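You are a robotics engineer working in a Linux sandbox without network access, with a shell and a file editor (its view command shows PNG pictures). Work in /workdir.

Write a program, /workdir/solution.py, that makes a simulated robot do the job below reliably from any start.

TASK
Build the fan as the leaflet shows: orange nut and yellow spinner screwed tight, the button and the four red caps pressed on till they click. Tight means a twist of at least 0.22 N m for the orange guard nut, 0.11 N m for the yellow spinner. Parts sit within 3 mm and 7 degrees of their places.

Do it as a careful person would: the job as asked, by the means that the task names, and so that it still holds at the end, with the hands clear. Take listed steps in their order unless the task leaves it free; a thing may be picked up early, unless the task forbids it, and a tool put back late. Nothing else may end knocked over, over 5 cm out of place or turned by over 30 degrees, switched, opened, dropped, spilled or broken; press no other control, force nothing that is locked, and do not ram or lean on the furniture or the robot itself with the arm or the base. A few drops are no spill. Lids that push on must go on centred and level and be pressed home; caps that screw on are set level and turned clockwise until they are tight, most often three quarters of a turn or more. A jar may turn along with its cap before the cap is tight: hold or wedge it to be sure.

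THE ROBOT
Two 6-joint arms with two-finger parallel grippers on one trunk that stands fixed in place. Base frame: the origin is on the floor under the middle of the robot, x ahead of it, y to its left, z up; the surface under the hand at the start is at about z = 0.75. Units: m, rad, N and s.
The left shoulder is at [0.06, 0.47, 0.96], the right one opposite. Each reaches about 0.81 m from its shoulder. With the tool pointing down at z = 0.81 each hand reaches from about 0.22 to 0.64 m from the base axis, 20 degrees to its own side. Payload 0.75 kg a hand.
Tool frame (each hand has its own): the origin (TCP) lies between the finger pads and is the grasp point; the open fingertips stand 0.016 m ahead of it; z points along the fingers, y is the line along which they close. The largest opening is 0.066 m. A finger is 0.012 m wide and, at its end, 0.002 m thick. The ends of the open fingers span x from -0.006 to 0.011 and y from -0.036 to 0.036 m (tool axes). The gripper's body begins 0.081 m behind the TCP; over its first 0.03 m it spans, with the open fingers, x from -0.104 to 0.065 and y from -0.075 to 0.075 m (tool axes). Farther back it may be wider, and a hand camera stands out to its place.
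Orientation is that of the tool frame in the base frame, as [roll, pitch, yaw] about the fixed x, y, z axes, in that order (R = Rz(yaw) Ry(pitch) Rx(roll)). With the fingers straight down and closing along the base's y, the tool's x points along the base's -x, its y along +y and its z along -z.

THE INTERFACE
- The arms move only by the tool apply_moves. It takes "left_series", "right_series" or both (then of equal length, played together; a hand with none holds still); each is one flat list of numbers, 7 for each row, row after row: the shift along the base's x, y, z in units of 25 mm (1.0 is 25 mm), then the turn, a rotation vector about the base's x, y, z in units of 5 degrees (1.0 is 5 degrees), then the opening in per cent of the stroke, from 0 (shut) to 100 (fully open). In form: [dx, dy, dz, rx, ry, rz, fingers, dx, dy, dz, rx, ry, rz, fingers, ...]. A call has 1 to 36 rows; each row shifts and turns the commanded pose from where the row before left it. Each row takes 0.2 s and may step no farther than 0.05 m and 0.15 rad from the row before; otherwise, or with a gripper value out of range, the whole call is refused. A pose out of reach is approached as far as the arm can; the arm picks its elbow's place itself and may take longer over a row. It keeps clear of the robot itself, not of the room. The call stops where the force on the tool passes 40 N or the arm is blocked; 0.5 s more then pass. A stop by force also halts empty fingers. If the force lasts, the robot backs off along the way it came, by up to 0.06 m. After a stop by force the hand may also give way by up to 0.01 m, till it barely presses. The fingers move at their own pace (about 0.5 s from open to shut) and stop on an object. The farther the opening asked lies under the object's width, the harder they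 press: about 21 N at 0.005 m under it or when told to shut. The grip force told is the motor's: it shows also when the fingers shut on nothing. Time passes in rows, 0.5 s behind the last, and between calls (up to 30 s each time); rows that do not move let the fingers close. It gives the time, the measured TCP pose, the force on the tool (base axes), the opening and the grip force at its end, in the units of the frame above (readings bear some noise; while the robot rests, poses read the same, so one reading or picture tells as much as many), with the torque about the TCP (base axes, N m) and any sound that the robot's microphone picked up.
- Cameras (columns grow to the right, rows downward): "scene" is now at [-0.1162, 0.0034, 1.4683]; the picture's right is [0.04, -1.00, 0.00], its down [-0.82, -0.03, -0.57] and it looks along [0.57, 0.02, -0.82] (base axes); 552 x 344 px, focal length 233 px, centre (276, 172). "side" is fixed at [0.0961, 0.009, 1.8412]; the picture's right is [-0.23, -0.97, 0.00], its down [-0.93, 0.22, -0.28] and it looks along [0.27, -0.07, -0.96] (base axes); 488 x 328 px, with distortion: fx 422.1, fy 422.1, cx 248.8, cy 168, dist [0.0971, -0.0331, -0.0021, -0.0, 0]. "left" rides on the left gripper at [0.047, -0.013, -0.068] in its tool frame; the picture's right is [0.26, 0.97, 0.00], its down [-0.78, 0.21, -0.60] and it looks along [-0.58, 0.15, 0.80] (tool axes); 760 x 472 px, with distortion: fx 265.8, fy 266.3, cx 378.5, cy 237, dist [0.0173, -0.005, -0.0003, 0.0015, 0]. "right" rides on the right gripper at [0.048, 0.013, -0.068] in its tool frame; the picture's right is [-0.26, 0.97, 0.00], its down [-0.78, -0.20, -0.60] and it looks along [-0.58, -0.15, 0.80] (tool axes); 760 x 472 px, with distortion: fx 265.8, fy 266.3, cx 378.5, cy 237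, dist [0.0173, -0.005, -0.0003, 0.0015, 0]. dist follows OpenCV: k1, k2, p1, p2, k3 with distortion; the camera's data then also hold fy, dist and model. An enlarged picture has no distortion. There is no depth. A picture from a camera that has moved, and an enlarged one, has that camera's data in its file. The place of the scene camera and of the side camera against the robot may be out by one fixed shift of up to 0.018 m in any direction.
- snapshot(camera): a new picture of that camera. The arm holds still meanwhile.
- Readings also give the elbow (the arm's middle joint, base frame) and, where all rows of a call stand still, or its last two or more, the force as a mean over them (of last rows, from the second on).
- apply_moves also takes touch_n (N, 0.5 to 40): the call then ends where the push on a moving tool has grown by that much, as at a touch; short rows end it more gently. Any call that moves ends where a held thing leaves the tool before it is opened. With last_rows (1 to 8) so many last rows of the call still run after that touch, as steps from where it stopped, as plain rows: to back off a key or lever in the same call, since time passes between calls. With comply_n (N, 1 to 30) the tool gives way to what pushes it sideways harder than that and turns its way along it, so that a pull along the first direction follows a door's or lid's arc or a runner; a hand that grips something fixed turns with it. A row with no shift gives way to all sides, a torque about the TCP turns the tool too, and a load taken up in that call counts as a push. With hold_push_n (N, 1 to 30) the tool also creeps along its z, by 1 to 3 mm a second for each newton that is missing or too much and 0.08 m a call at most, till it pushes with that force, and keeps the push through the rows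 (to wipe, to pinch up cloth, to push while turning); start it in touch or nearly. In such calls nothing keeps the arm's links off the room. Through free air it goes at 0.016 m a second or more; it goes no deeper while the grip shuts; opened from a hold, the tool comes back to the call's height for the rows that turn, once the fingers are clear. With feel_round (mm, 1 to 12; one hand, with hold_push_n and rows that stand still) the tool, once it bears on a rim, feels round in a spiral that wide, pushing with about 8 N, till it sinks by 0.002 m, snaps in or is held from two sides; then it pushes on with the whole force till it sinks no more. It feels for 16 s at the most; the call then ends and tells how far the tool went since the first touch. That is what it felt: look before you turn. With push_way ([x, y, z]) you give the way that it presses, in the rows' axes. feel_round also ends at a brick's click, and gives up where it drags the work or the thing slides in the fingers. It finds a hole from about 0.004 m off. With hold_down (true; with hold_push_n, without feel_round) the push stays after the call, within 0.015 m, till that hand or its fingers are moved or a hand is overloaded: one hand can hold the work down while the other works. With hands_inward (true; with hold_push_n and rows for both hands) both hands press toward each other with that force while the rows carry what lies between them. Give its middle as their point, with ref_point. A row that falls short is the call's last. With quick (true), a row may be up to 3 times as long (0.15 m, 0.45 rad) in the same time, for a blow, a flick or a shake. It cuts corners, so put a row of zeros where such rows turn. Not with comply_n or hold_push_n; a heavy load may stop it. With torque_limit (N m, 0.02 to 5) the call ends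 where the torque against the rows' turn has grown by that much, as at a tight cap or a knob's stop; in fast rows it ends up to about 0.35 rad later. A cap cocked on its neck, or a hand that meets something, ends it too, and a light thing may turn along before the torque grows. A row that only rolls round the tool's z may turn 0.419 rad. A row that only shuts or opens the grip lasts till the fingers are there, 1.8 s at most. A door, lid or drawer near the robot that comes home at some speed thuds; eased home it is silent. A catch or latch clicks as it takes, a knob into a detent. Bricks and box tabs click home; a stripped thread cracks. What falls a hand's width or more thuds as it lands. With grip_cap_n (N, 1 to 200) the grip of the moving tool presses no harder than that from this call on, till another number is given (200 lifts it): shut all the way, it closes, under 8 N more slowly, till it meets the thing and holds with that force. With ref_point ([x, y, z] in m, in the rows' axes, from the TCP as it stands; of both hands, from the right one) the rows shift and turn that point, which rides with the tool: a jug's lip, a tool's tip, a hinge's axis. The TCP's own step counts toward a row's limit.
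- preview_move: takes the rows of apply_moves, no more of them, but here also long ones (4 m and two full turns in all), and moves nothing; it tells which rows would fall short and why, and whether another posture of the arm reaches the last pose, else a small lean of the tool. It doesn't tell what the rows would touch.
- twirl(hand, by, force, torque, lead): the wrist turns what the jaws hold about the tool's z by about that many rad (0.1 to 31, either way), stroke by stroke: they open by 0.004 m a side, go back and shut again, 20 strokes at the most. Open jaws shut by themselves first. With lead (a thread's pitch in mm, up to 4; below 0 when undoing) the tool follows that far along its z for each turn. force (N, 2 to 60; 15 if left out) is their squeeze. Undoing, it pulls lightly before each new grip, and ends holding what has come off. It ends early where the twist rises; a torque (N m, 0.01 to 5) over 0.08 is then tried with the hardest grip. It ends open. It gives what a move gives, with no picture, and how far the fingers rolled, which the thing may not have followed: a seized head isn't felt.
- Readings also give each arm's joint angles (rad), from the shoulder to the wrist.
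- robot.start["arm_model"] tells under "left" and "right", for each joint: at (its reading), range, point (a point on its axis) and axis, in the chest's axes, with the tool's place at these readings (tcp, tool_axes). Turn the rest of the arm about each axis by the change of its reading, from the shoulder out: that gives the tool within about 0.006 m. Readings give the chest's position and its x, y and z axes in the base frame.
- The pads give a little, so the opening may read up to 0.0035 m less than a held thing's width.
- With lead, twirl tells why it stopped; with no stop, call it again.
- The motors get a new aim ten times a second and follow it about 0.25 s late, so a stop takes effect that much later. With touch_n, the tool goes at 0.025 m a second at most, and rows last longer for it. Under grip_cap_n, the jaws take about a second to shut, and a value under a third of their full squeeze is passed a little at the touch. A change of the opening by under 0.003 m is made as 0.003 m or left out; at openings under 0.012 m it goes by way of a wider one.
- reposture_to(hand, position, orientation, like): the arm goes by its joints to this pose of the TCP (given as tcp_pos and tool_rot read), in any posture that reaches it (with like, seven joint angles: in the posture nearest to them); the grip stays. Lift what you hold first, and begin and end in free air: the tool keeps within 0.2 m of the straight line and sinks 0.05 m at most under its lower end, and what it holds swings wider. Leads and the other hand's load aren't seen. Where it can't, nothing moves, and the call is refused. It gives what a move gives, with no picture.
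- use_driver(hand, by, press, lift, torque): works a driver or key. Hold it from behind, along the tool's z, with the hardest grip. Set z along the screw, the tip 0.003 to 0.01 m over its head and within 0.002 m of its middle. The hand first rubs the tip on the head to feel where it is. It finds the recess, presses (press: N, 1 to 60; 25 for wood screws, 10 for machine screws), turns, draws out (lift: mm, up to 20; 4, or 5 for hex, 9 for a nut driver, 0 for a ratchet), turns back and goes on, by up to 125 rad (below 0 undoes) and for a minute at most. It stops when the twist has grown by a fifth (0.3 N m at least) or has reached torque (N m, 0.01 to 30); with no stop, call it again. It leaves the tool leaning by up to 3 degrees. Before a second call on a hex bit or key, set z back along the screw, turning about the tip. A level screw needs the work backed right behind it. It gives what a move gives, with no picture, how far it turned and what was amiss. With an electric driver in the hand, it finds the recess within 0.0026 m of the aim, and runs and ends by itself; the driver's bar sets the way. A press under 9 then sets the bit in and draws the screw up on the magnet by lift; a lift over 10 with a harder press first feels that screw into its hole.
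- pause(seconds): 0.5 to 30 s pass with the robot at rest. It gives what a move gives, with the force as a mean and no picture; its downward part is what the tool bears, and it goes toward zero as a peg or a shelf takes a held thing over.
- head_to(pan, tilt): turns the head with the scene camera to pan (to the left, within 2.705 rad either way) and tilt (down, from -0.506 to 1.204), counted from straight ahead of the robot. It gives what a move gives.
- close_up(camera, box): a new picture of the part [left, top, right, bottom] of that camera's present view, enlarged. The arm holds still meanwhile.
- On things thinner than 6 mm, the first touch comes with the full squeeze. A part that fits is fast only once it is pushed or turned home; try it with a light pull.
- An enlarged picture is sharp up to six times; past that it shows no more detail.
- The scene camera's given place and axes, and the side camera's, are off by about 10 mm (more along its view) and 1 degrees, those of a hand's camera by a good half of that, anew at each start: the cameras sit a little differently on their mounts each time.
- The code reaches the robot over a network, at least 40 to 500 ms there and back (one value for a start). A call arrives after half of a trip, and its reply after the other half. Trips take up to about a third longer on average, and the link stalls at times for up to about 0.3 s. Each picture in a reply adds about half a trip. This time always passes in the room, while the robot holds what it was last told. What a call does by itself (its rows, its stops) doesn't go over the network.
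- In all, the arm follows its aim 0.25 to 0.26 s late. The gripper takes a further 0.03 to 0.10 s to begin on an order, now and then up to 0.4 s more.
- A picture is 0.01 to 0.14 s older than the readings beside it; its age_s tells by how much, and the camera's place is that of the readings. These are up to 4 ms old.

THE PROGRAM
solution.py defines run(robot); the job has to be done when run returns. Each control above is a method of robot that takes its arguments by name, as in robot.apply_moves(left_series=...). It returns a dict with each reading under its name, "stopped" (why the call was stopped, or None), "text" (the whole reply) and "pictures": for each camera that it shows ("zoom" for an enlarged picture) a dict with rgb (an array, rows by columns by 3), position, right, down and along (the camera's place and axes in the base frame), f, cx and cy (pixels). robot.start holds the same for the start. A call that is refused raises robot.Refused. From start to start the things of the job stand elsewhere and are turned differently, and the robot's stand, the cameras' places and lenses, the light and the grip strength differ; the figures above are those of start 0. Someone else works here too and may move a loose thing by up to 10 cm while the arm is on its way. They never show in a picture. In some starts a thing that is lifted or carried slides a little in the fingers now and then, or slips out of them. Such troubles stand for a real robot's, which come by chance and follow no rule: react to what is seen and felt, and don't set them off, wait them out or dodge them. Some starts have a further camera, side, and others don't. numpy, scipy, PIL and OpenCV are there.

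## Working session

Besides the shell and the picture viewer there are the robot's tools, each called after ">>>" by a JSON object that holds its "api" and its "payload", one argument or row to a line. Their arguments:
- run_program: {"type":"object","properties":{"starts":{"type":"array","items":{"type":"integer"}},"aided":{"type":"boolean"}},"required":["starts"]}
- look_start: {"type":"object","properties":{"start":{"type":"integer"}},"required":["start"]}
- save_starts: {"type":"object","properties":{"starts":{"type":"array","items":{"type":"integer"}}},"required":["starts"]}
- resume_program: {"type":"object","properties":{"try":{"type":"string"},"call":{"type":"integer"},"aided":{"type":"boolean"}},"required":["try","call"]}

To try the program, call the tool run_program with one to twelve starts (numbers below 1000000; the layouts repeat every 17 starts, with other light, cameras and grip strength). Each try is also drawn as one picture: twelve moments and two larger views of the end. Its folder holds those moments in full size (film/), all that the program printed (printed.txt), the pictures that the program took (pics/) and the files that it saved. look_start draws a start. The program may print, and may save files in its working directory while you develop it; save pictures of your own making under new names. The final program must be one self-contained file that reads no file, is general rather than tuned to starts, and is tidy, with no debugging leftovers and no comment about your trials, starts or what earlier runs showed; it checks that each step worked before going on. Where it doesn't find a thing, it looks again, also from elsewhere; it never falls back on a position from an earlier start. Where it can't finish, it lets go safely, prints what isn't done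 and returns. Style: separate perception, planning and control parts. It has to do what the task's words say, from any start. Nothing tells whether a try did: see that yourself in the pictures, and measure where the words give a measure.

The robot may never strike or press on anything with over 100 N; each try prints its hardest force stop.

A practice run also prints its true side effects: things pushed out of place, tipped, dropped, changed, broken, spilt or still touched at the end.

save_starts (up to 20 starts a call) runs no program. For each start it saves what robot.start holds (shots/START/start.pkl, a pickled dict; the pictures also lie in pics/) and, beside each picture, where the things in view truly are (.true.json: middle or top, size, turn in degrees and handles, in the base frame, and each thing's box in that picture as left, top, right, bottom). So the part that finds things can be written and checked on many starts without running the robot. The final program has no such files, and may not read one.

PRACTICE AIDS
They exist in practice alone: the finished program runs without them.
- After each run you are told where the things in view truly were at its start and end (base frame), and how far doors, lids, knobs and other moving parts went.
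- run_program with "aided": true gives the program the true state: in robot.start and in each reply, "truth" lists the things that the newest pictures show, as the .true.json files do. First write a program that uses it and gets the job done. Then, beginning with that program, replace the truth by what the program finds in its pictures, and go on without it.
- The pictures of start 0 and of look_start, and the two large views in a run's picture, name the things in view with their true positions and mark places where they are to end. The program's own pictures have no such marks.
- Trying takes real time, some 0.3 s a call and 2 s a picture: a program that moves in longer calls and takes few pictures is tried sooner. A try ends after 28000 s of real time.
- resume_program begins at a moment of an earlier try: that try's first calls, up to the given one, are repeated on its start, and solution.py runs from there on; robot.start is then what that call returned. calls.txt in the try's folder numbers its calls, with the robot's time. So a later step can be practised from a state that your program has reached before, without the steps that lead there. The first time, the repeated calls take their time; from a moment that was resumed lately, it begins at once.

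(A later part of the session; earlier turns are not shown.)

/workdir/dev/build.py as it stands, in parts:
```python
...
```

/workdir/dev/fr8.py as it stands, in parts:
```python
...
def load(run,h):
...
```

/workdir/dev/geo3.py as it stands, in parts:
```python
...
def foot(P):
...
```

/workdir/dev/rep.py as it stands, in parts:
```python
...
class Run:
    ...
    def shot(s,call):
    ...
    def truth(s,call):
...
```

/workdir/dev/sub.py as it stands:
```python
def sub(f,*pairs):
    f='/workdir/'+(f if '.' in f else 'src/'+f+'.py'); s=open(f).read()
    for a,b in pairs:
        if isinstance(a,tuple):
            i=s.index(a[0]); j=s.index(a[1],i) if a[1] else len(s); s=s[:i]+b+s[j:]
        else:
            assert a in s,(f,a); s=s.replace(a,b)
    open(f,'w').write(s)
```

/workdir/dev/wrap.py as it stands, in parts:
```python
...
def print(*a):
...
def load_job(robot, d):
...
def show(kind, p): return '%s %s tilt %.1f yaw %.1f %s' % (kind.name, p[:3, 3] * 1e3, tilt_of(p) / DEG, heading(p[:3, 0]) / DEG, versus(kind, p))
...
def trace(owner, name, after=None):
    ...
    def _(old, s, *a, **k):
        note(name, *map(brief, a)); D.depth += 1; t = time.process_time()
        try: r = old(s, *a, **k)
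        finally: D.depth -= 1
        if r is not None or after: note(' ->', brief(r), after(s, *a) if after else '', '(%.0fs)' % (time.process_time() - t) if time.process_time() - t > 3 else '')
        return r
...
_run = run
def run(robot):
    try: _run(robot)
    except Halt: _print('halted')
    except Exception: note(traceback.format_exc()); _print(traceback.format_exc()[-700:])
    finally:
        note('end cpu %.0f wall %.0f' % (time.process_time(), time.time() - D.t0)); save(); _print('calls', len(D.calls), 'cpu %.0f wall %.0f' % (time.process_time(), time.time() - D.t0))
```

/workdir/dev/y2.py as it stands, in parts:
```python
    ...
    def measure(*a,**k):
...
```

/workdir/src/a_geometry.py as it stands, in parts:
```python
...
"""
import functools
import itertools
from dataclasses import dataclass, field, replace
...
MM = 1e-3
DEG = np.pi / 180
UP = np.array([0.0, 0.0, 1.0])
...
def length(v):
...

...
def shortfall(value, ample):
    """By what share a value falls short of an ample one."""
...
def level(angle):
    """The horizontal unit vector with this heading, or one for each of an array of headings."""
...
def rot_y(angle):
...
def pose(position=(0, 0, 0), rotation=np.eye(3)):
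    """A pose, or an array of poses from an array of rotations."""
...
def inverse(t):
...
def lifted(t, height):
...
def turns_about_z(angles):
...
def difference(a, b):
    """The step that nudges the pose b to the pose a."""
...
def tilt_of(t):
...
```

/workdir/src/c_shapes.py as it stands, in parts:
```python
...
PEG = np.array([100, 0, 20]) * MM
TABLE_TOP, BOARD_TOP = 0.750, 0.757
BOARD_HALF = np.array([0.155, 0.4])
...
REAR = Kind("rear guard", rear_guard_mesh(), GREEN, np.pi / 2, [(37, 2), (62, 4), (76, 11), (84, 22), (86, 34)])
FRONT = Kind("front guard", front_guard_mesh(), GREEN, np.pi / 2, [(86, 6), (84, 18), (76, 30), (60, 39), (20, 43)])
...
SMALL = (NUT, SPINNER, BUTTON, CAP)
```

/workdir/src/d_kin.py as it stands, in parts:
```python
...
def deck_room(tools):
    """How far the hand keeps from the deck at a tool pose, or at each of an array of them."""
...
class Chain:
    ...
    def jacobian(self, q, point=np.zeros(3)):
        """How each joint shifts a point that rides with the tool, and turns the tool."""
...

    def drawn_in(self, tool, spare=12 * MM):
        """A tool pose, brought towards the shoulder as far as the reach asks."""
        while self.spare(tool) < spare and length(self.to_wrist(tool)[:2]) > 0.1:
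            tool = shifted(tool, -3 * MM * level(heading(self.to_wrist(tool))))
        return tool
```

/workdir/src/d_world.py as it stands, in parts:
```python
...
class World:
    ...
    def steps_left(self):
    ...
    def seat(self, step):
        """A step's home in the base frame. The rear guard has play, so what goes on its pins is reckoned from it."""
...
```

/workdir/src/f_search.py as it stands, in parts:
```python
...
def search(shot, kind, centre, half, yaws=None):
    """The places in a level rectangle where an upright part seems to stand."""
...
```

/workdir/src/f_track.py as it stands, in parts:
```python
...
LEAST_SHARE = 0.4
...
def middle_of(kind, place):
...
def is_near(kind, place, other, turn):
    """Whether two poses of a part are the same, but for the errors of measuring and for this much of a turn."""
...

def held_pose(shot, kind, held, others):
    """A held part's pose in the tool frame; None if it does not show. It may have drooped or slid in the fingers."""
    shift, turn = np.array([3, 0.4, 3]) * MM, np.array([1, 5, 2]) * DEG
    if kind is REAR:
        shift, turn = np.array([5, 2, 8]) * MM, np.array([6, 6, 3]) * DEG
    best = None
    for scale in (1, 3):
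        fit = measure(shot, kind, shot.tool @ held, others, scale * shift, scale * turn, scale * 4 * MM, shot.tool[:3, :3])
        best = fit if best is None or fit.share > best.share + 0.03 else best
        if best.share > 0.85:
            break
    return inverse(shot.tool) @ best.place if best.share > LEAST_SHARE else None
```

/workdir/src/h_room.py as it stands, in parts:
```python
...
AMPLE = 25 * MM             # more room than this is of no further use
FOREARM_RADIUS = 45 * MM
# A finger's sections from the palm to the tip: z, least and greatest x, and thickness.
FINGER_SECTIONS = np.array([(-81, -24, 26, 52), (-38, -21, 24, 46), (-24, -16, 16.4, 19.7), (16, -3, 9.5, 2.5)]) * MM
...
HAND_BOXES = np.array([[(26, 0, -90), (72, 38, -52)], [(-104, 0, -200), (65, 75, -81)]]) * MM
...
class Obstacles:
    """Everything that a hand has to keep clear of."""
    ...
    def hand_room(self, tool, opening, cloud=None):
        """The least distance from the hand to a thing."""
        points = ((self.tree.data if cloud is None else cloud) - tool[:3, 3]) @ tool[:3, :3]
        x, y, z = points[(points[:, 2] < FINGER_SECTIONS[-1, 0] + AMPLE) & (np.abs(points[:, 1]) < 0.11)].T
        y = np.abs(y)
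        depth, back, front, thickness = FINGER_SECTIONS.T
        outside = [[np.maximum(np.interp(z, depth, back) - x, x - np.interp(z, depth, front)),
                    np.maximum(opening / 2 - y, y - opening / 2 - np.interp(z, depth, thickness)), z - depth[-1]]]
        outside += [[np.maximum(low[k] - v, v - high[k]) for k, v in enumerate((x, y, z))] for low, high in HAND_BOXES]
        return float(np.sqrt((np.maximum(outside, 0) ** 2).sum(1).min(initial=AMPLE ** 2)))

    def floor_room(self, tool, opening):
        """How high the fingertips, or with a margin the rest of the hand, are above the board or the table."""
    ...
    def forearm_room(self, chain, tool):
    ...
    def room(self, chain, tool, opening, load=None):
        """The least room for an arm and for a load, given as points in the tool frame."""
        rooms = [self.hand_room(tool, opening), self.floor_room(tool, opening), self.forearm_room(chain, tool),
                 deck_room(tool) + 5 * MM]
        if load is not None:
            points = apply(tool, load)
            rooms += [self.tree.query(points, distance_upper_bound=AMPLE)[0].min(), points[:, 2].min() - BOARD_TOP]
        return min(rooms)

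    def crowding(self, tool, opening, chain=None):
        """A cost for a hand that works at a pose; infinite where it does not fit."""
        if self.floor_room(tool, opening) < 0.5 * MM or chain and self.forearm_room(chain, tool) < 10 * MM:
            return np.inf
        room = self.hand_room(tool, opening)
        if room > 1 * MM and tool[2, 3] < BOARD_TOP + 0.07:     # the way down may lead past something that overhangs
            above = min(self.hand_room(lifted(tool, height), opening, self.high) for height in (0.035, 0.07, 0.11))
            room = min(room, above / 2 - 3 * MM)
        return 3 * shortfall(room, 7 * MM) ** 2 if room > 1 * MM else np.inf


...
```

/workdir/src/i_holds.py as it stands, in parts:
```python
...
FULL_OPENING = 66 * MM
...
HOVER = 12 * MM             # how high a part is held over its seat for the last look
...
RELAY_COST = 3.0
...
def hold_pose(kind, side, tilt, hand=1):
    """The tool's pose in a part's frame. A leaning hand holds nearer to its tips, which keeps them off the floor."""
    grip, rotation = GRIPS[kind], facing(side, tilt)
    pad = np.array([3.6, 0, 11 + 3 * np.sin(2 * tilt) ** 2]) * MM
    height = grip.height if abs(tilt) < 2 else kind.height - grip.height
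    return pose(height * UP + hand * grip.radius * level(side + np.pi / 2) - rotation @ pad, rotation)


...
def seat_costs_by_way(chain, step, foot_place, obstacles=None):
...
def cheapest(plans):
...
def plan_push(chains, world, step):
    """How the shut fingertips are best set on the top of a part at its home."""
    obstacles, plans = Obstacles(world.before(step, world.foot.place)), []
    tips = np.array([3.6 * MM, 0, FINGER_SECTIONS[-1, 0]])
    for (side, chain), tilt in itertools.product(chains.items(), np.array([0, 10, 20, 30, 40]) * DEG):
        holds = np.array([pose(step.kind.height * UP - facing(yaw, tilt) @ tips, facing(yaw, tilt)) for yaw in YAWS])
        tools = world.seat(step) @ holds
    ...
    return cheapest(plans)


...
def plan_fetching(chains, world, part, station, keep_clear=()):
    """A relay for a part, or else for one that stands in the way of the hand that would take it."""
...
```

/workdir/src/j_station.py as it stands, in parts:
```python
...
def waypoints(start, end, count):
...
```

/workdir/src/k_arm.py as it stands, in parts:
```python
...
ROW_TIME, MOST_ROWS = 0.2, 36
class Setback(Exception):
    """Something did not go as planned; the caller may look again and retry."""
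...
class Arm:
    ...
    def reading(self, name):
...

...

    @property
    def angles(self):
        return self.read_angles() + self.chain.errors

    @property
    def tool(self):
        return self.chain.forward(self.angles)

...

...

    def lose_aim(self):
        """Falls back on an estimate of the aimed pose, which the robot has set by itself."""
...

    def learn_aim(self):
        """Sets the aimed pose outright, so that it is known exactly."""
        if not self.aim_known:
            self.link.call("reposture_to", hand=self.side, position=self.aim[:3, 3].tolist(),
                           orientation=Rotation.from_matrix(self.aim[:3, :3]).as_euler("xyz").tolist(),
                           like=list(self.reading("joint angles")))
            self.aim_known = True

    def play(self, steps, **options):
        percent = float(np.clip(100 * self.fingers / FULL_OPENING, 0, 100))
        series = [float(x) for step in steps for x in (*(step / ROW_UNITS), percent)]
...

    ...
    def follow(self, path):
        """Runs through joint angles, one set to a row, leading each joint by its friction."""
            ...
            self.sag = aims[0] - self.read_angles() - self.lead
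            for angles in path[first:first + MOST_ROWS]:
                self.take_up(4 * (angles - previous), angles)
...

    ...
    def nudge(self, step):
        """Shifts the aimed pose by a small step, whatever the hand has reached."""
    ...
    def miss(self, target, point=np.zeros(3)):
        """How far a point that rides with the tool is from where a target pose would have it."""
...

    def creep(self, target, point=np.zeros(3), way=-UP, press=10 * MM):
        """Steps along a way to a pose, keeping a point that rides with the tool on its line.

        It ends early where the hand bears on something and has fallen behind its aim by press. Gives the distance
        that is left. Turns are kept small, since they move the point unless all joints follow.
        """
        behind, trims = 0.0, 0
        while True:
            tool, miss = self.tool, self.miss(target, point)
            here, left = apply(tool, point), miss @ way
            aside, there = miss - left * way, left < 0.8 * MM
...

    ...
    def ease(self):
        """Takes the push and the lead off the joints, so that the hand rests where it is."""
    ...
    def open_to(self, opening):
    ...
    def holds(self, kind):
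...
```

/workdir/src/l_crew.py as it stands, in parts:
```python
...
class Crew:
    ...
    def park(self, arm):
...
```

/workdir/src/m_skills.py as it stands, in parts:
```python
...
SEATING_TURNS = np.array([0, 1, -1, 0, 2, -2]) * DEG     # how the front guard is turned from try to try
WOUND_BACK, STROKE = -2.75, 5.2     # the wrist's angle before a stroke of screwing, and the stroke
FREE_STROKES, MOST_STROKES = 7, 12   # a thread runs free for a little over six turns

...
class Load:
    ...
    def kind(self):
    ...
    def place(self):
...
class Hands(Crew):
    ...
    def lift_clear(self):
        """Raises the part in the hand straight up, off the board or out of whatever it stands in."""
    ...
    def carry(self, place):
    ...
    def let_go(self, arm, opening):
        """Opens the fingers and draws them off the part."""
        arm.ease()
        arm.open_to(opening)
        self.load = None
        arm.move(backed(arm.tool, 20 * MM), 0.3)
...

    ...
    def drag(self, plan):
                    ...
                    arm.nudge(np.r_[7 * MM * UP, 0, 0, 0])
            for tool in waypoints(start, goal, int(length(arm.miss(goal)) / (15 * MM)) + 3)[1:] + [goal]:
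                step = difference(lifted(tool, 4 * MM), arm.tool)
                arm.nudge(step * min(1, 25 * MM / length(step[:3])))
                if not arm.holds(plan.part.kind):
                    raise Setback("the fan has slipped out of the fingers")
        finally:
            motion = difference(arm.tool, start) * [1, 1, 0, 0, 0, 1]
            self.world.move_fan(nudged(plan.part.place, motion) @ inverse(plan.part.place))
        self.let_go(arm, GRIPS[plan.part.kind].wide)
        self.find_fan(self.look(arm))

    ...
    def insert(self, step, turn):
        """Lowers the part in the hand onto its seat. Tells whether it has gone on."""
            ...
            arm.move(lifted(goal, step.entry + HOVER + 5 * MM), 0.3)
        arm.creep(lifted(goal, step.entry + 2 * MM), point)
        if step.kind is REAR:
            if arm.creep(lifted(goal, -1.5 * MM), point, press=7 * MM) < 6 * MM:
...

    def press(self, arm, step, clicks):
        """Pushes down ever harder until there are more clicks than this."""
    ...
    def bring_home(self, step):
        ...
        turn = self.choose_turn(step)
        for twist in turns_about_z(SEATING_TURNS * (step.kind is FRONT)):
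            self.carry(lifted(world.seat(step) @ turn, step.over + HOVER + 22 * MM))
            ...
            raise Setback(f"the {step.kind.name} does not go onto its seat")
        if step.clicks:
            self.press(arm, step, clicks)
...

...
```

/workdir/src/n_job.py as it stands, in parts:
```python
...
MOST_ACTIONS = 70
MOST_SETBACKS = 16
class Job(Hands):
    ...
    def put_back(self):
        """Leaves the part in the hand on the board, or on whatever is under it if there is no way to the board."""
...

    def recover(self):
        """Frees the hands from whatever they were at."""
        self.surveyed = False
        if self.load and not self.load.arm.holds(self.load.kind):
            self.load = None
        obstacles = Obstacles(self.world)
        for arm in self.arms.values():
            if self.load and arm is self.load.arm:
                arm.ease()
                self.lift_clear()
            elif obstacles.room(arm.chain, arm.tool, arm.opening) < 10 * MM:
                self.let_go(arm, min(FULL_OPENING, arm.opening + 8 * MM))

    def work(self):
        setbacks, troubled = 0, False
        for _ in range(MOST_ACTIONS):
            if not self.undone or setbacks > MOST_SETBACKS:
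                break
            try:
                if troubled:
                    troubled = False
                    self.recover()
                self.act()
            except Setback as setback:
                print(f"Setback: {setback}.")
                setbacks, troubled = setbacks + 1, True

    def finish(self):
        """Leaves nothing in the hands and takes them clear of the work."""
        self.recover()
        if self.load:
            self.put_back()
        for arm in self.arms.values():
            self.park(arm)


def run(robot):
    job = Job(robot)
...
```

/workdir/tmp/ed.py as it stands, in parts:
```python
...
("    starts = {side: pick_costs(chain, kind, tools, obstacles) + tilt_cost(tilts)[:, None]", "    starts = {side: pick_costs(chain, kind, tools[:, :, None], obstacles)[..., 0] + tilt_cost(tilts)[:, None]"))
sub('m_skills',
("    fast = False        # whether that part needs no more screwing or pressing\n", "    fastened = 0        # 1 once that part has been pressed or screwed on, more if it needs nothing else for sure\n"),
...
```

```bash
cd /workdir; cat > dev/q2.py <<'E'
exec(open('/workdir/dev/rep.py').read())
np.set_printoptions(precision=1,suppress=True,linewidth=220)
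for run,call,k0 in (('059_start0',727,720),('059_start0',739,720),('059_start0',788,720),('059_start7',384,384),('059_start8',101,101),('059_start1',312,312)):
    r=Run(run); j,shot=r.shot(call); held=r.shot(k0)[0].load.held; kind=j.load.kind
    tr=[t for t in r.truth(call) if t['name']=={'cap':'red guard cap','nut':'orange guard nut','button':'black push button'}[kind.name]]; tr=min(tr,key=lambda t:length(np.array(t['centre'])-j.load.place[:3,3]))
    print(run,call,'true tilt',tr.get('tilt'))
    pad=np.array([3.6,0,11])*MM
    for a in (0,-20,20,-40,40,-60,60,-80,80):
        g=pose(pad)@pose(rotation=rot_y(a*DEG))@pose(-pad)@held; t=time.time()
        f=measure(shot,kind,shot.tool@g,j.world.parts,np.array([3,.5,3])*MM,np.array([2,10,3])*DEG,6*MM,shot.tool[:3,:3]); h=inverse(shot.tool)@f.place
        print('  ',a,'%.2f/%d'%(f.share,f.count),'in hand %.0f'%(np.arctan2(h[0,2],-h[2,2])/DEG),'world %.0f'%(tilt_of(f.place)/DEG),middle_of(kind,h)*1e3,'%.1fs'%(time.time()-t))
E
python dev/q2.py
```

```text
059_start0 727 true tilt 29
   0 0.31/73 in hand 15 world 14 [9.4 0.8 8.6] 0.1s
   -20 0.58/135 in hand 24 world 24 [10.9  1.7  5.5] 0.1s
   20 0.58/133 in hand -29 world 30 [ 3.6  0.1 11.8] 0.1s
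   -40 0.55/134 in hand 62 world 62 [6.4 0.7 9.1] 0.1s
   40 0.67/154 in hand -48 world 49 [ 3.2 -0.  15. ] 0.1s
   -60 0.53/127 in hand 41 world 40 [9.5 1.3 4.5] 0.1s
   60 0.64/148 in hand -49 world 49 [ 3.5  0.2 14.5] 0.1s
   -80 0.56/125 in hand 41 world 41 [7.7 1.3 8.3] 0.1s
   80 0.59/133 in hand -31 world 32 [ 2.8 -0.2 13.6] 0.1s
059_start0 739 true tilt 66
   0 0.19/52 in hand 0 world 37 [ 7.6  0.3 14.1] 0.1s
   -20 0.62/146 in hand 23 world 19 [ 6.7  0.1 14.6] 0.1s
   20 0.35/100 in hand -39 world 77 [-2.5 -1.6 26.5] 0.1s
   -40 0.49/112 in hand 36 world 1 [ 5.2  0.7 14.9] 0.1s
   40 0.35/102 in hand -40 world 78 [-2.5 -1.7 26.7] 0.1s
   -60 0.17/45 in hand 51 world 13 [ 5.9  0.6 10.5] 0.1s
   60 0.35/99 in hand -39 world 77 [-1.9 -1.5 25.1] 0.1s
   -80 0.58/142 in hand 142 world 105 [ 4.  -0.  13.3] 0.1s
   80 0.53/140 in hand -98 world 135 [ 0.4 -0.9 19.4] 0.1s
059_start0 788 true tilt 71
   0 0.27/68 in hand -12 world 47 [ 8.2  0.2 14.2] 0.1s
   -20 0.51/109 in hand 23 world 18 [ 8.7  0.9 10.2] 0.1s
   20 0.50/96 in hand -42 world 77 [ 0.8 -1.1 19.8] 0.1s
   -40 0.44/89 in hand 36 world 3 [ 7.4  1.1 10.1] 0.1s
   40 0.66/131 in hand -36 world 71 [ 4.6  0.2 10.4] 0.1s
   -60 0.39/82 in hand 41 world 7 [ 6.2  0.8 12.1] 0.1s
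   60 0.49/97 in hand -43 world 78 [ 0.7 -1.  20.2] 0.1s
   -80 0.54/124 in hand 93 world 58 [ 3.4 -0.4 16.2] 0.1s
   80 0.63/129 in hand -92 world 127 [ 1.7 -0.7 17.5] 0.1s
059_start7 384 true tilt 14
   0 0.57/326 in hand 29 world 5 [ 2.1  0.4 13.1] 0.1s
   -20 0.77/423 in hand 37 world 13 [ 1.   0.4 14.2] 0.1s
   20 0.61/348 in hand 23 world 4 [ 3.   0.3 12. ] 0.1s
   -40 0.78/425 in hand 38 world 14 [ 1.   0.4 14.2] 0.1s
   40 0.61/346 in hand 22 world 4 [ 3.1  0.3 11.8] 0.1s
   -60 0.78/426 in hand 38 world 14 [ 1.1  0.3 14.1] 0.1s
   60 0.55/321 in hand 17 world 8 [ 3.7  0.4 11.1] 0.1s
   -80 0.79/416 in hand 40 world 16 [ 1.3  0.3 13.7] 0.1s
   80 0.63/346 in hand 12 world 13 [ 1.8 -0.1 12.4] 0.1s
059_start8 101 true tilt 15
   0 0.98/281 in hand -39 world 14 [ 5.3  0.1 10. ] 0.1s
   -20 0.99/283 in hand -38 world 14 [ 5.2  0.1 10.1] 0.1s
   20 0.98/281 in hand -39 world 14 [5.3 0.1 9.9] 0.1s
   -40 0.49/136 in hand 18 world 44 [8.1 1.5 7.5] 0.1s
   40 0.63/126 in hand -78 world 54 [5.8 0.4 9.9] 0.1s
   -60 0.34/96 in hand 49 world 73 [ 4.9  0.4 12.1] 0.1s
   60 0.70/129 in hand -78 world 54 [ 4.7  0.3 11.5] 0.1s
   -80 0.70/144 in hand 98 world 122 [ 6.6  0.3 10.8] 0.0s
   80 0.72/131 in hand -78 world 54 [ 4.5  0.2 11.8] 0.1s
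059_start1 312 true tilt 6
   0 0.66/367 in hand 28 world 5 [ 2.5 -0.1 13.8] 0.1s
   -20 0.65/353 in hand 28 world 5 [ 2.6 -0.1 13.8] 0.1s
   20 0.66/367 in hand 27 world 5 [ 2.6 -0.1 13.8] 0.1s
   -40 0.67/356 in hand 29 world 6 [ 2.5 -0.1 13.9] 0.1s
   40 0.68/378 in hand 27 world 4 [ 2.6 -0.1 13.8] 0.1s
   -60 0.55/296 in hand 44 world 22 [ 4.1 -0.  11.6] 0.1s
   60 0.50/289 in hand 5 world 18 [ 3.3  0.2 10.4] 0.1s
   -80 0.54/289 in hand 45 world 22 [ 4.2 -0.  11.5] 0.1s
   80 0.48/269 in hand -1 world 23 [3.1 0.2 9.2] 0.1s
```

```bash
cd /workdir; python - <<'E'
import glob,re,numpy as np,collections
S=collections.defaultdict(list)
for d in sorted(glob.glob('/workdir/runs/05[89]*')):
    L=open(d+'/trace.txt').read().split('\n')
    for i,l in enumerate(L):
        if re.search(r'-> +held \[',l):
            k=i-1; best=0
            while (m:=re.match(r' *(\d+) +\. (\d\.\d+)/\d+ (\w+)',L[k])): best=max(best,float(m[2])); kind=m[3]; n=m[1]; k-=1
            S[kind].append((best,d[-11:].lstrip('s/')+':'+n))
for k,v in S.items():
    v.sort(); print(k,len(v),np.percentile([x[0] for x in v],[10,50,90]),[f'{a:.2f} {b}' for a,b in v if '059_start0:7' not in b and '059_start0:8' not in b][:7])
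E
```

```text
button 65 [0.848 0.98  1.   ] ['0.68 059_start3:77', '0.70 058_start3:77', '0.72 059_start6:77', '0.76 058_start6:77', '0.79 059_start4:215', '0.82 059_start10:77', '0.84 058_start4:213']
spinner 105 [0.814 0.9   0.97 ] ['0.67 059_start2:555', '0.72 059_start2:539', '0.74 059_start2:548', '0.75 058_start3:428', '0.78 059_start3:535', '0.78 059_start4:569', '0.79 059_start4:558']
cap 207 [0.78 0.95 1.  ] ['0.59 059_start1:650', '0.59 059_start1:657', '0.66 059_start11:809', '0.70 059_start11:801', '0.70 059_start5:895', '0.73 058_start6:623', '0.73 059_start7:787']
rear 63 [0.74 0.85 0.91] ['0.69 058_start8:270', '0.71 058_start8:268', '0.72 058_start3:223', '0.72 059_start5:272', '0.72 059_start5:274', '0.74 058_start5:274', '0.74 058_start8:278']
nut 101 [0.62 0.75 0.84] ['0.52 059_start1:301', '0.54 059_start1:293', '0.55 059_start10:297', '0.55 059_start2:324', '0.57 059_start10:305', '0.57 059_start7:374', '0.58 059_start7:365']
propeller 57 [0.84  0.88  0.924] ['0.73 059_start8:558', '0.76 058_start8:425', '0.82 059_start7:530', '0.84 058_start3:398', '0.84 058_start7:507', '0.84 059_start10:439', '0.84 059_start5:585']
front 54 [0.65  0.7   0.747] ['0.57 058_start1:649', '0.59 059_start4:691', '0.63 058_start1:663', '0.64 058_start1:652', '0.64 059_start4:681', '0.65 058_start3:541', '0.65 059_start1:609']
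```

```bash
cd /workdir; cp -r src tmp/src_059; cat > tmp/e.py <<'E'
import sys; sys.path.insert(0,'/workdir/dev')
from sub import sub
sub('a_geometry',("import functools\n","import contextlib\nimport functools\n"))
sub('d_kin',("    def drawn_in(self, tool",'''    def confined(self, q):
        """Joint angles, kept within the joints' ranges."""
        return np.clip(q - self.errors, self.limits[:, 0] + 0.04, self.limits[:, 1] - 0.04) + self.errors

    def drawn_in(self, tool'''))
sub('k_arm',
(("    def lose_aim(self):","    def lose_aim(self):"),'''    @property
    def drift(self):
        """How far the hand will stray outwards on its way down, until the elbow has overcome its friction."""
        torque = -self.chain.jacobian(self.angles, -self.chain.hand * UP)[:3, 2] @ self.reading("ft_force")
        return np.clip(1.5 - 1.4 * torque, 0, 3.5) * MM * level(self.angles[0])

'''),
(("        if not self.aim_known:\n            self.link.call","    def play("),'''        if not self.aim_known:
            with contextlib.suppress(Setback):
                self.link.call("reposture_to", hand=self.side, position=self.aim[:3, 3].tolist(),
                               orientation=Rotation.from_matrix(self.aim[:3, :3]).as_euler("xyz").tolist(),
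                               like=list(self.reading("joint angles")))
                self.aim_known = True

'''),
("for angles in path[first:first + MOST_ROWS]:","for angles in map(self.chain.confined, path[first:first + MOST_ROWS]):"),
("def creep(self, target, point=np.zeros(3), way=-UP, press=10 * MM):","def creep(self, target, point=np.zeros(3), way=-UP, press=10 * MM, onward=False):"),
("""        It ends early where the hand bears on something and has fallen behind its aim by press. Gives the distance
        that is left. Turns are kept small, since they move the point unless all joints follow.
""","""        It ends early where the hand bears on something and has fallen behind its aim by press. Gives the distance
        that is left. Turns are kept small, since they move the point unless all joints follow. If the hand is to go
        onward from there, its drift is allowed for.
"""),
("tool, miss = self.tool, self.miss(target, point)\n","tool, miss = self.tool, self.miss(target, point) - onward * self.drift\n"),
)
sub('h_room',
('"""The least distance from the hand to a thing."""','"""The least distance from the hand to a thing; negative if that reaches into the hand."""'),
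("        return float(np.sqrt((np.maximum(outside, 0) ** 2).sum(1).min(initial=AMPLE ** 2)))",
 "        outside = np.array(outside)\n        return float(np.sqrt((np.maximum(outside, 0) ** 2).sum(1).min(initial=AMPLE ** 2)) or outside.max(1).min())"),
("        rooms = [self.hand_room(tool, opening), self.floor_room(tool, opening), self.forearm_room(chain, tool),\n                 deck_room(tool) + 5 * MM]",
 "        rooms = [max(self.hand_room(tool, opening), 0), self.floor_room(tool, opening), self.forearm_room(chain, tool),\n                 deck_room(tool) + 5 * MM]"),
('"""A cost for a hand that works at a pose; infinite where it does not fit."""','"""A cost for a hand that works at a pose; high where it may graze a thing, infinite where it does not fit."""'),
("        if room > 1 * MM and tool[2, 3]","        if room > -GRAZE and tool[2, 3]"),
("        return 3 * shortfall(room, 7 * MM) ** 2 if room > 1 * MM else np.inf",
 "        return 3 * shortfall(room, 7 * MM) ** 2 + 8 * shortfall(room + GRAZE, 2.5 * MM) if room > -GRAZE else np.inf"),
("FOREARM_RADIUS = 45 * MM\n","GRAZE = 1 * MM              # how far the shapes' margins allow a thing to reach into the hand\nFOREARM_RADIUS = 45 * MM\n"),
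)
sub('f_track',
(("def held_pose(",None),'''def held_pose(shot, kind, held, others):
    """A held part's pose in the tool frame; None if it does not show. It may have drooped, slid or tipped there."""
    shift, turn = np.array([3, 0.4, 3]) * MM, np.array([1, 5, 2]) * DEG
    if kind is REAR:
        shift, turn = np.array([5, 2, 8]) * MM, np.array([6, 6, 3]) * DEG
    tipped = [pose(PAD, rot_y(angle)) @ pose(-PAD) @ held for angle in (-20 * DEG, 20 * DEG) if kind in SMALL]
    best = None
    for guess, scale, handicap in [(held, 1, 0), (held, 3, 0.03)] + [(guess, 1.5, 0.1) for guess in tipped]:
        fit = measure(shot, kind, shot.tool @ guess, others, scale * shift, scale * turn, scale * 4 * MM, shot.tool[:3, :3])
        best = fit if best is None or fit.share > best.share + handicap else best
        if best.share > 0.85:
            break
    return inverse(shot.tool) @ best.place if best.share > LEAST_SHARE else None
'''))
sub('c_shapes',("TABLE_TOP, BOARD_TOP =","PAD = np.array([3.6, 0, 11]) * MM       # the middle between the finger pads, in the tool frame\nTABLE_TOP, BOARD_TOP ="))
sub('i_holds',("    pad = np.array([3.6, 0, 11 + 3 * np.sin(2 * tilt) ** 2]) * MM\n","    pad = PAD + 3 * MM * np.sin(2 * tilt) ** 2 * UP\n"),
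("tips = np.array([3.6 * MM, 0, FINGER_SECTIONS[-1, 0]])","tips = np.r_[PAD[:2], FINGER_SECTIONS[-1, 0]]"))
sub('m_skills',
("        arm.creep(lifted(goal, step.entry + 2 * MM), point)\n","        arm.creep(lifted(goal, step.entry + 2 * MM), point, onward=True)\n"),
(("        for twist in turns_about_z(SEATING_TURNS","        if step.clicks:"),'''        for twist in turns_about_z(SEATING_TURNS if step.kind is FRONT else np.zeros(3)):
            self.carry(lifted(world.seat(step) @ turn, step.over + HOVER + 22 * MM))
            before = load.held
            if self.insert(step, turn @ twist):
                break
            if step.kind in SMALL and not is_near(step.kind, load.held, before, 10 * DEG):
                raise Setback(f"the {step.kind.name} has tipped in the fingers")
            self.lift_clear()
        else:
            raise Setback(f"the {step.kind.name} does not go onto its seat")
'''),
(("            for tool in waypoints(start, goal","        finally:"),'''            for tool in waypoints(start, goal, int(length(arm.miss(goal)) / (15 * MM)) + 3)[1:] + [goal]:
                step = difference(lifted(tool, 4 * MM * (arm.reading("ft_force")[2] > -10)), arm.tool)
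                arm.nudge(step * min(1, 25 * MM / length(step[:3])))
                if not arm.holds(plan.part.kind):
                    raise Setback("the fan has slipped out of the fingers")
                if length(arm.reading("ft_force")) > HARDEST_DRAG:
                    arm.chain.failed.append(arm.tool)
                    break
'''),
("FREE_STROKES, MOST_STROKES = 7, 12 ","HARDEST_DRAG = 32                   # the force reading, joint friction included, at which a hold on the fan is given up\nFREE_STROKES, MOST_STROKES = 7, 12 "),
("        arm.ease()\n        arm.open_to(opening)\n","        with contextlib.suppress(Setback):\n            arm.ease()\n        arm.open_to(opening)\n"),
)
sub('n_job',
(("    def recover(self):","    def work(self):"),'''    def recover(self):
        """Frees the hands from whatever they were at."""
        self.surveyed = False
        if self.load and not self.load.arm.holds(self.load.kind):
            self.load = None
        obstacles = Obstacles(self.world)
        for arm in self.arms.values():
            with contextlib.suppress(Setback):
                if self.load and arm is self.load.arm:
                    arm.ease()
                    self.lift_clear()
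                elif obstacles.room(arm.chain, arm.tool, arm.opening) < 10 * MM:
                    self.let_go(arm, min(FULL_OPENING, arm.opening + 8 * MM))

'''),
(("    def work(self):","def run("),'''    def work(self):
        setbacks = 0
        for _ in range(MOST_ACTIONS):
            if not self.undone or setbacks > MOST_SETBACKS:
                break
            try:
                self.act()
            except Setback as setback:
                print(f"Setback: {setback}.")
                setbacks += 1
                self.recover()

    def finish(self):
        """Leaves nothing in the hands and takes them clear of the work."""
        with contextlib.suppress(Setback):
            if self.load:
                self.put_back()
        self.recover()
        for arm in self.arms.values():
            with contextlib.suppress(Setback):
                self.park(arm)


'''))
E
python tmp/e.py && python dev/build.py 'stop=D.setbacks>=8 or len(D.states)>60' && python - <<'E'
exec(open('/workdir/dev/rep.py').read())
np.set_printoptions(precision=1,suppress=True,linewidth=220)
for run,act in (('059_start8',26),('059_start10',24)):
    r=Run(run); j=load_job(Rb,r.L['states'][act]); w=j.world; step=w.steps_left[0]; ob=Obstacles(w)
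    for side,ch in j.chains.items(): print(side,'seat',seat_costs_by_way(ch,step,w.foot.place,ob))
    print(j.arms['right'].drift*1e3)
E
cat dev/plan1.py
```

```text
3005 lines
left seat [inf inf inf inf inf inf inf inf inf inf inf inf inf inf inf inf inf inf inf inf inf inf inf inf inf]
right seat [ inf  inf  inf  inf  inf  inf  inf  inf 10.3  inf  inf  inf  inf  inf  inf  inf  inf  inf  inf  inf  inf  inf  inf  inf  inf]
[2.8 2.1 0. ]
left seat [ inf  inf  inf  inf  inf  9.5  9.4 10.2 12.6  inf  inf  inf  inf  inf  inf  inf 12.4  9.9  8.8  8.6  inf  inf  inf  inf  inf]
right seat [ inf  inf  inf  inf  inf  inf  inf  inf  7.8 11.3  inf  inf  inf  inf  inf  inf  inf  inf  inf  inf  inf  inf  inf  inf  inf]
[2.4 2.1 0. ]
exec(open('/workdir/dev/off.py').read())
NAMES={'rear guard':(REAR,0),'front guard':(FRONT,0),'blue propeller':(PROPELLER,0),'black push button':(BUTTON,0),'orange guard nut':(NUT,0),'yellow spinner':(SPINNER,0),'red guard cap':(CAP,0)}
def world_of(k,rng):
    T={}
    for j in (k+34,k+17,k):
        for n,v in truth(j).items():
            if len(v)>=len(T.get(n,[])): T[n]=v
    c,a=shaft(T['fan foot with motor'][0]); b=T['fan parts board'][0]['centre']
    W=World(pose([b[0],b[1],BOARD_TOP]),Part(FOOT,pose([c[0],c[1],BOARD_TOP],rot_z(a))),[])
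    for n,(kind,_) in NAMES.items():
        for t in T[n]:
            p=np.array([*t['centre'][:2],0.]); p[2]=W.floor(p); P=pose(p,rot_z((t['yaw'] or 0)*DEG if kind.period else 0))
            if kind is CAP and t['centre'][2]<.7585: P=pose(p,rot_z(rng.uniform(0,6.3)))@resting_pose(CAP,np.pi/2)
            W.loose.append(Part(kind,P))
    return W
def desc(p,ch):
    T=p.part.place@p.hold
    return '%s:%s t%.0f c%.1f'%(p.part.kind.name[:5],p.side[0],angle_between(p.hold[:3,2],-UP)/DEG*np.sign(-p.hold[2,0]+1e-9),p.cost)+('' if p.spot is None else '->(%.0f,%.0f)%s'%(*(p.spot[:2,3]*1e3),'L' if tilt_of(p.spot)>1 else ''))
def dry(k,seed=0):
    rng=np.random.default_rng(seed+k); W=world_of(k,rng); st=pickle.load(open(f'shots/{k}/start.pkl','rb')); ch={h:Chain(st,h) for h in ('left','right')}; out=[]
    S=plan_station(ch,W); d=difference(S,W.foot.place); out.append('S(%.0f,%.0f d%.0f a%.0f L%.0f R%.0f)'%(*(S[:2,3]*1e3),length(d[:3])*1e3,d[5]/DEG,*[length((S[:3,3]-c.shoulder)[:2])*1e3 for c in ch.values()]))
    for _ in range(25):
        if not W.steps_left: break
        p=plan_next(ch,W,S)
        if not p.part: out.append('FAIL '+W.steps_left[0].kind.name); break
        out.append(desc(p,ch))
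        if p.step: p.part.place=W.seat(p.step); W.fit(p.part,p.step)
        elif p.part in W.fan: W.move_fan(p.spot@inverse(p.part.place))
        else: p.part.place=settled(p.part.kind,p.spot)
    return out
if __name__=='__main__':
    for k in map(int,sys.argv[1:]):
        t=time.time(); o=dry(k); print(k,'%.0fs'%(time.time()-t),' '.join(o),flush=True)
```

```bash
cd /workdir; cat > tmp/e.py <<'E'
import sys; sys.path.insert(0,'/workdir/dev')
from sub import sub
sub('j_station',("    return fitting if fitting.part else cheapest(plan_fetching(chains, world, part, station) for part in parts)",
'''    if fitting.cost < 2 * RELAY_COST:
        return fitting
    relay = cheapest(plan_fetching(chains, world, part, station) for part in parts)
    return relay if relay.cost + RELAY_COST < fitting.cost else fitting'''))
E
python tmp/e.py; python dev/build.py 'stop=D.setbacks>=8 or len(D.states)>60'; (python dev/plan1.py 12 14 16 > tmp/pa.txt 2>&1 &); python -m cProfile -o tmp/prof dev/plan1.py 0; python -c "
import pstats; pstats.Stats('tmp/prof').sort_stats('cumtime').print_stats(28)" | cut -c1-140 | tail -34; cat tmp/pa.txt
```

```text
3008 lines
0 229s S(358,-35 d193 a18 L587 R527) butto:r t-8 c0.2 spinn:r t0 c0.2->(465,-190) cap:r t-90 c19.4->(319,-204)L cap:r t58 c7.2->(525,-250) foot:r t28 c1.5->(358,-35) rear :l t0 c0.0 nut:r t8 c0.0 prope:l t15 c0.3 spinn:r t0 c0.0 front:r t8 c0.8 cap:r t0 c0.0 cap:r t-15 c0.7 cap:r t-15 c1.3 cap:r t-8 c0.2
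   Ordered by: cumulative time
   List reduced from 2429 to 28 due to restriction <28>

   ncalls  tottime  percall  cumtime  percall filename:lineno(function)
    421/1    0.006    0.000  229.870  229.870 {built-in method builtins.exec}
        1    0.000    0.000  229.870  229.870 dev/plan1.py:1(<module>)
        1    0.001    0.001  229.261  229.261 dev/plan1.py:19(dry)
        1    0.000    0.000  211.828  211.828 /workdir/src/j_station.py:159(plan_station)
      114    0.004    0.000  168.709    1.480 /workdir/src/j_station.py:122(plan_next)
        8    0.001    0.000  151.303   18.913 /workdir/src/j_station.py:141(rehearse)
       44    0.010    0.000  148.109    3.366 /workdir/src/j_station.py:110(plan_clearing)
   216374    2.802    0.000  138.068    0.001 /workdir/src/h_room.py:70(crowding)
     4865    0.920    0.000  137.852    0.028 /workdir/src/i_holds.py:65(add_crowding)
    37864    1.195    0.000  123.228    0.003 /workdir/src/i_holds.py:99(seat_costs_by_way)
    37864    0.321    0.000  119.694    0.003 /workdir/src/i_holds.py:83(seat_costs)
       46    0.056    0.001   84.806    1.844 /workdir/src/i_holds.py:250(plan_relay)
   274217   59.873    0.000   84.163    0.000 /workdir/src/h_room.py:35(hand_room)
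    31306    0.313    0.000   80.462    0.003 /workdir/src/i_holds.py:76(pick_costs)
      224    0.007    0.000   74.109    0.331 /workdir/src/i_holds.py:213(__init__)
    11324    0.510    0.000   65.995    0.006 /workdir/src/i_holds.py:222(cost)
   157304    6.857    0.000   63.965    0.000 /workdir/src/d_kin.py:94(strain)
        1    0.018    0.018   60.524   60.524 /workdir/src/j_station.py:67(likely_stations)
       18    0.021    0.001   56.988    3.166 /workdir/src/i_holds.py:281(plan_fetching)
     2366    0.369    0.000   48.288    0.020 /workdir/src/j_station.py:43(station_cost)
   200768    7.635    0.000   40.540    0.000 /workdir/src/h_room.py:55(forearm_room)
   358110   18.060    0.000   33.545    0.000 /workdir/src/d_kin.py:80(solve)
  3848574   26.106    0.000   26.106    0.000 {method 'reduce' of 'numpy.ufunc' objects}
      114    0.018    0.000   20.103    0.176 /workdir/src/i_holds.py:123(plan_fitting)
   314608    9.620    0.000   18.630    0.000 /workdir/src/d_kin.py:17(deck_room)
   180209    0.624    0.000   12.140    0.000 /workdir/src/a_geometry.py:131(difference)


12 76s S(358,54 d235 a-18 L511 R603) butto:l t-8 c0.2 cap:l t0 c0.3->(505,300) spinn:l t8 c0.6->(565,320) foot:l t15 c0.3->(358,54) rear :l t0 c0.0 nut:r t-22 c2.5 prope:l t0 c0.1 spinn:l t0 c0.0 front:r t22 c1.5 cap:r t0 c0.0 cap:r t-8 c0.2 cap:l t0 c0.1 cap:r t-22 c3.9->(325,-140) cap:l t33 c2.6
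14 110s S(358,4 d166 a-36 L553 R560) butto:l t22 c0.8 spinn:r t0 c0.5->(385,-190) foot:l t8 c0.1->(358,4) rear :l t0 c0.0 nut:r t22 c0.6 prope:l t8 c0.1 spinn:r t-8 c0.3 front:r t15 c1.0 cap:r t8 c0.1 cap:r t-8 c0.1 cap:r t-22 c3.2 cap:r t-22 c4.5
```

```bash
cd /workdir; cat > tmp/e.py <<'E'
import sys; sys.path.insert(0,'/workdir/dev')
from sub import sub
sub('h_room',(("        points = ((self.tree.data if cloud is None","    def floor_room"),'''        to_tool = inverse(tool)
        x, y, z = to_tool[:3, :3] @ (self.tree.data if cloud is None else cloud).T + to_tool[:3, 3:]
        depth, back, front, thickness = FINGER_SECTIONS.T
        y = np.abs(y)
        by_body = (z < HAND_BOXES[0, 1, 2] + AMPLE) & (y < 0.1) & (np.abs(x) < 0.13)
        by_fingers = (z < depth[-1] + AMPLE) & (y < 0.11) & (np.abs(x) < 0.05)
        body = np.array([x[by_body], y[by_body], z[by_body]])
        x, y, z = x[by_fingers], y[by_fingers] - opening / 2, z[by_fingers]
        fingers = [np.maximum(np.interp(z, depth, back) - x, x - np.interp(z, depth, front)),
                   np.maximum(-y, y - np.interp(z, depth, thickness)), z - depth[-1]]
        outside = np.hstack([fingers] + [np.maximum(low - body, body - high) for low, high in HAND_BOXES[..., None]])
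        return float(np.sqrt((np.maximum(outside, 0) ** 2).sum(0).min(initial=AMPLE ** 2)) or outside.max(0).min())

'''))
E
python tmp/e.py; sed -n 28,50p src/h_room.py; time python dev/plan1.py 12; cat tmp/pa.txt
```

```text
    """Everything that a hand has to keep clear of."""

    def __init__(self, world, walls=True):
        self.world = world
        self.tree = cKDTree(np.vstack([world.cloud()] + [surroundings(world.board)] * walls))
        self.high = self.tree.data[self.tree.data[:, 2] > BOARD_TOP + 0.07][::3]

    def hand_room(self, tool, opening, cloud=None):
        """The least distance from the hand to a thing; negative if that reaches into the hand."""
        to_tool = inverse(tool)
        x, y, z = to_tool[:3, :3] @ (self.tree.data if cloud is None else cloud).T + to_tool[:3, 3:]
        depth, back, front, thickness = FINGER_SECTIONS.T
        y = np.abs(y)
        by_body = (z < HAND_BOXES[0, 1, 2] + AMPLE) & (y < 0.1) & (np.abs(x) < 0.13)
        by_fingers = (z < depth[-1] + AMPLE) & (y < 0.11) & (np.abs(x) < 0.05)
        body = np.array([x[by_body], y[by_body], z[by_body]])
        x, y, z = x[by_fingers], y[by_fingers] - opening / 2, z[by_fingers]
        fingers = [np.maximum(np.interp(z, depth, back) - x, x - np.interp(z, depth, front)),
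                   np.maximum(-y, y - np.interp(z, depth, thickness)), z - depth[-1]]
        outside = np.hstack([fingers] + [np.maximum(low - body, body - high) for low, high in HAND_BOXES[..., None]])
        return float(np.sqrt((np.maximum(outside, 0) ** 2).sum(0).min(initial=AMPLE ** 2)) or outside.max(0).min())

    def floor_room(self, tool, opening):
12 67s S(358,54 d235 a-18 L511 R603) butto:l t-8 c0.2 cap:l t0 c0.3->(505,300) spinn:l t8 c0.6->(565,320) foot:l t15 c0.3->(358,54) rear :l t0 c0.0 nut:r t-22 c2.5 prope:l t0 c0.1 spinn:l t0 c0.0 front:r t22 c1.5 cap:r t0 c0.0 cap:r t-8 c0.2 cap:l t0 c0.1 cap:r t-22 c3.9->(325,-140) cap:l t33 c2.6
12 76s S(358,54 d235 a-18 L511 R603) butto:l t-8 c0.2 cap:l t0 c0.3->(505,300) spinn:l t8 c0.6->(565,320) foot:l t15 c0.3->(358,54) rear :l t0 c0.0 nut:r t-22 c2.5 prope:l t0 c0.1 spinn:l t0 c0.0 front:r t22 c1.5 cap:r t0 c0.0 cap:r t-8 c0.2 cap:l t0 c0.1 cap:r t-22 c3.9->(325,-140) cap:l t33 c2.6
14 110s S(358,4 d166 a-36 L553 R560) butto:l t22 c0.8 spinn:r t0 c0.5->(385,-190) foot:l t8 c0.1->(358,4) rear :l t0 c0.0 nut:r t22 c0.6 prope:l t8 c0.1 spinn:r t-8 c0.3 front:r t15 c1.0 cap:r t8 c0.1 cap:r t-8 c0.1 cap:r t-22 c3.2 cap:r t-22 c4.5
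16 98s S(358,-35 d135 a18 L587 R527) butto:l t15 c0.2 cap:l t0 c0.2->(505,150) spinn:r t0 c0.2->(485,-170) foot:l t22 c0.6->(358,-35) rear :l t0 c0.0 nut:r t22 c1.1 prope:l t15 c0.3 spinn:r t0 c0.1 front:r t8 c0.8 cap:r t0 c0.0 cap:r t-8 c0.2 cap:l t0 c0.1 cap:r t0 c0.4
real	1m7.802s
user	1m7.148s
sys	0m0.134s
```

```bash
cd /workdir; python dev/build.py 'stop=D.setbacks>=8 or len(D.states)>60'
```

```text
3011 lines
```

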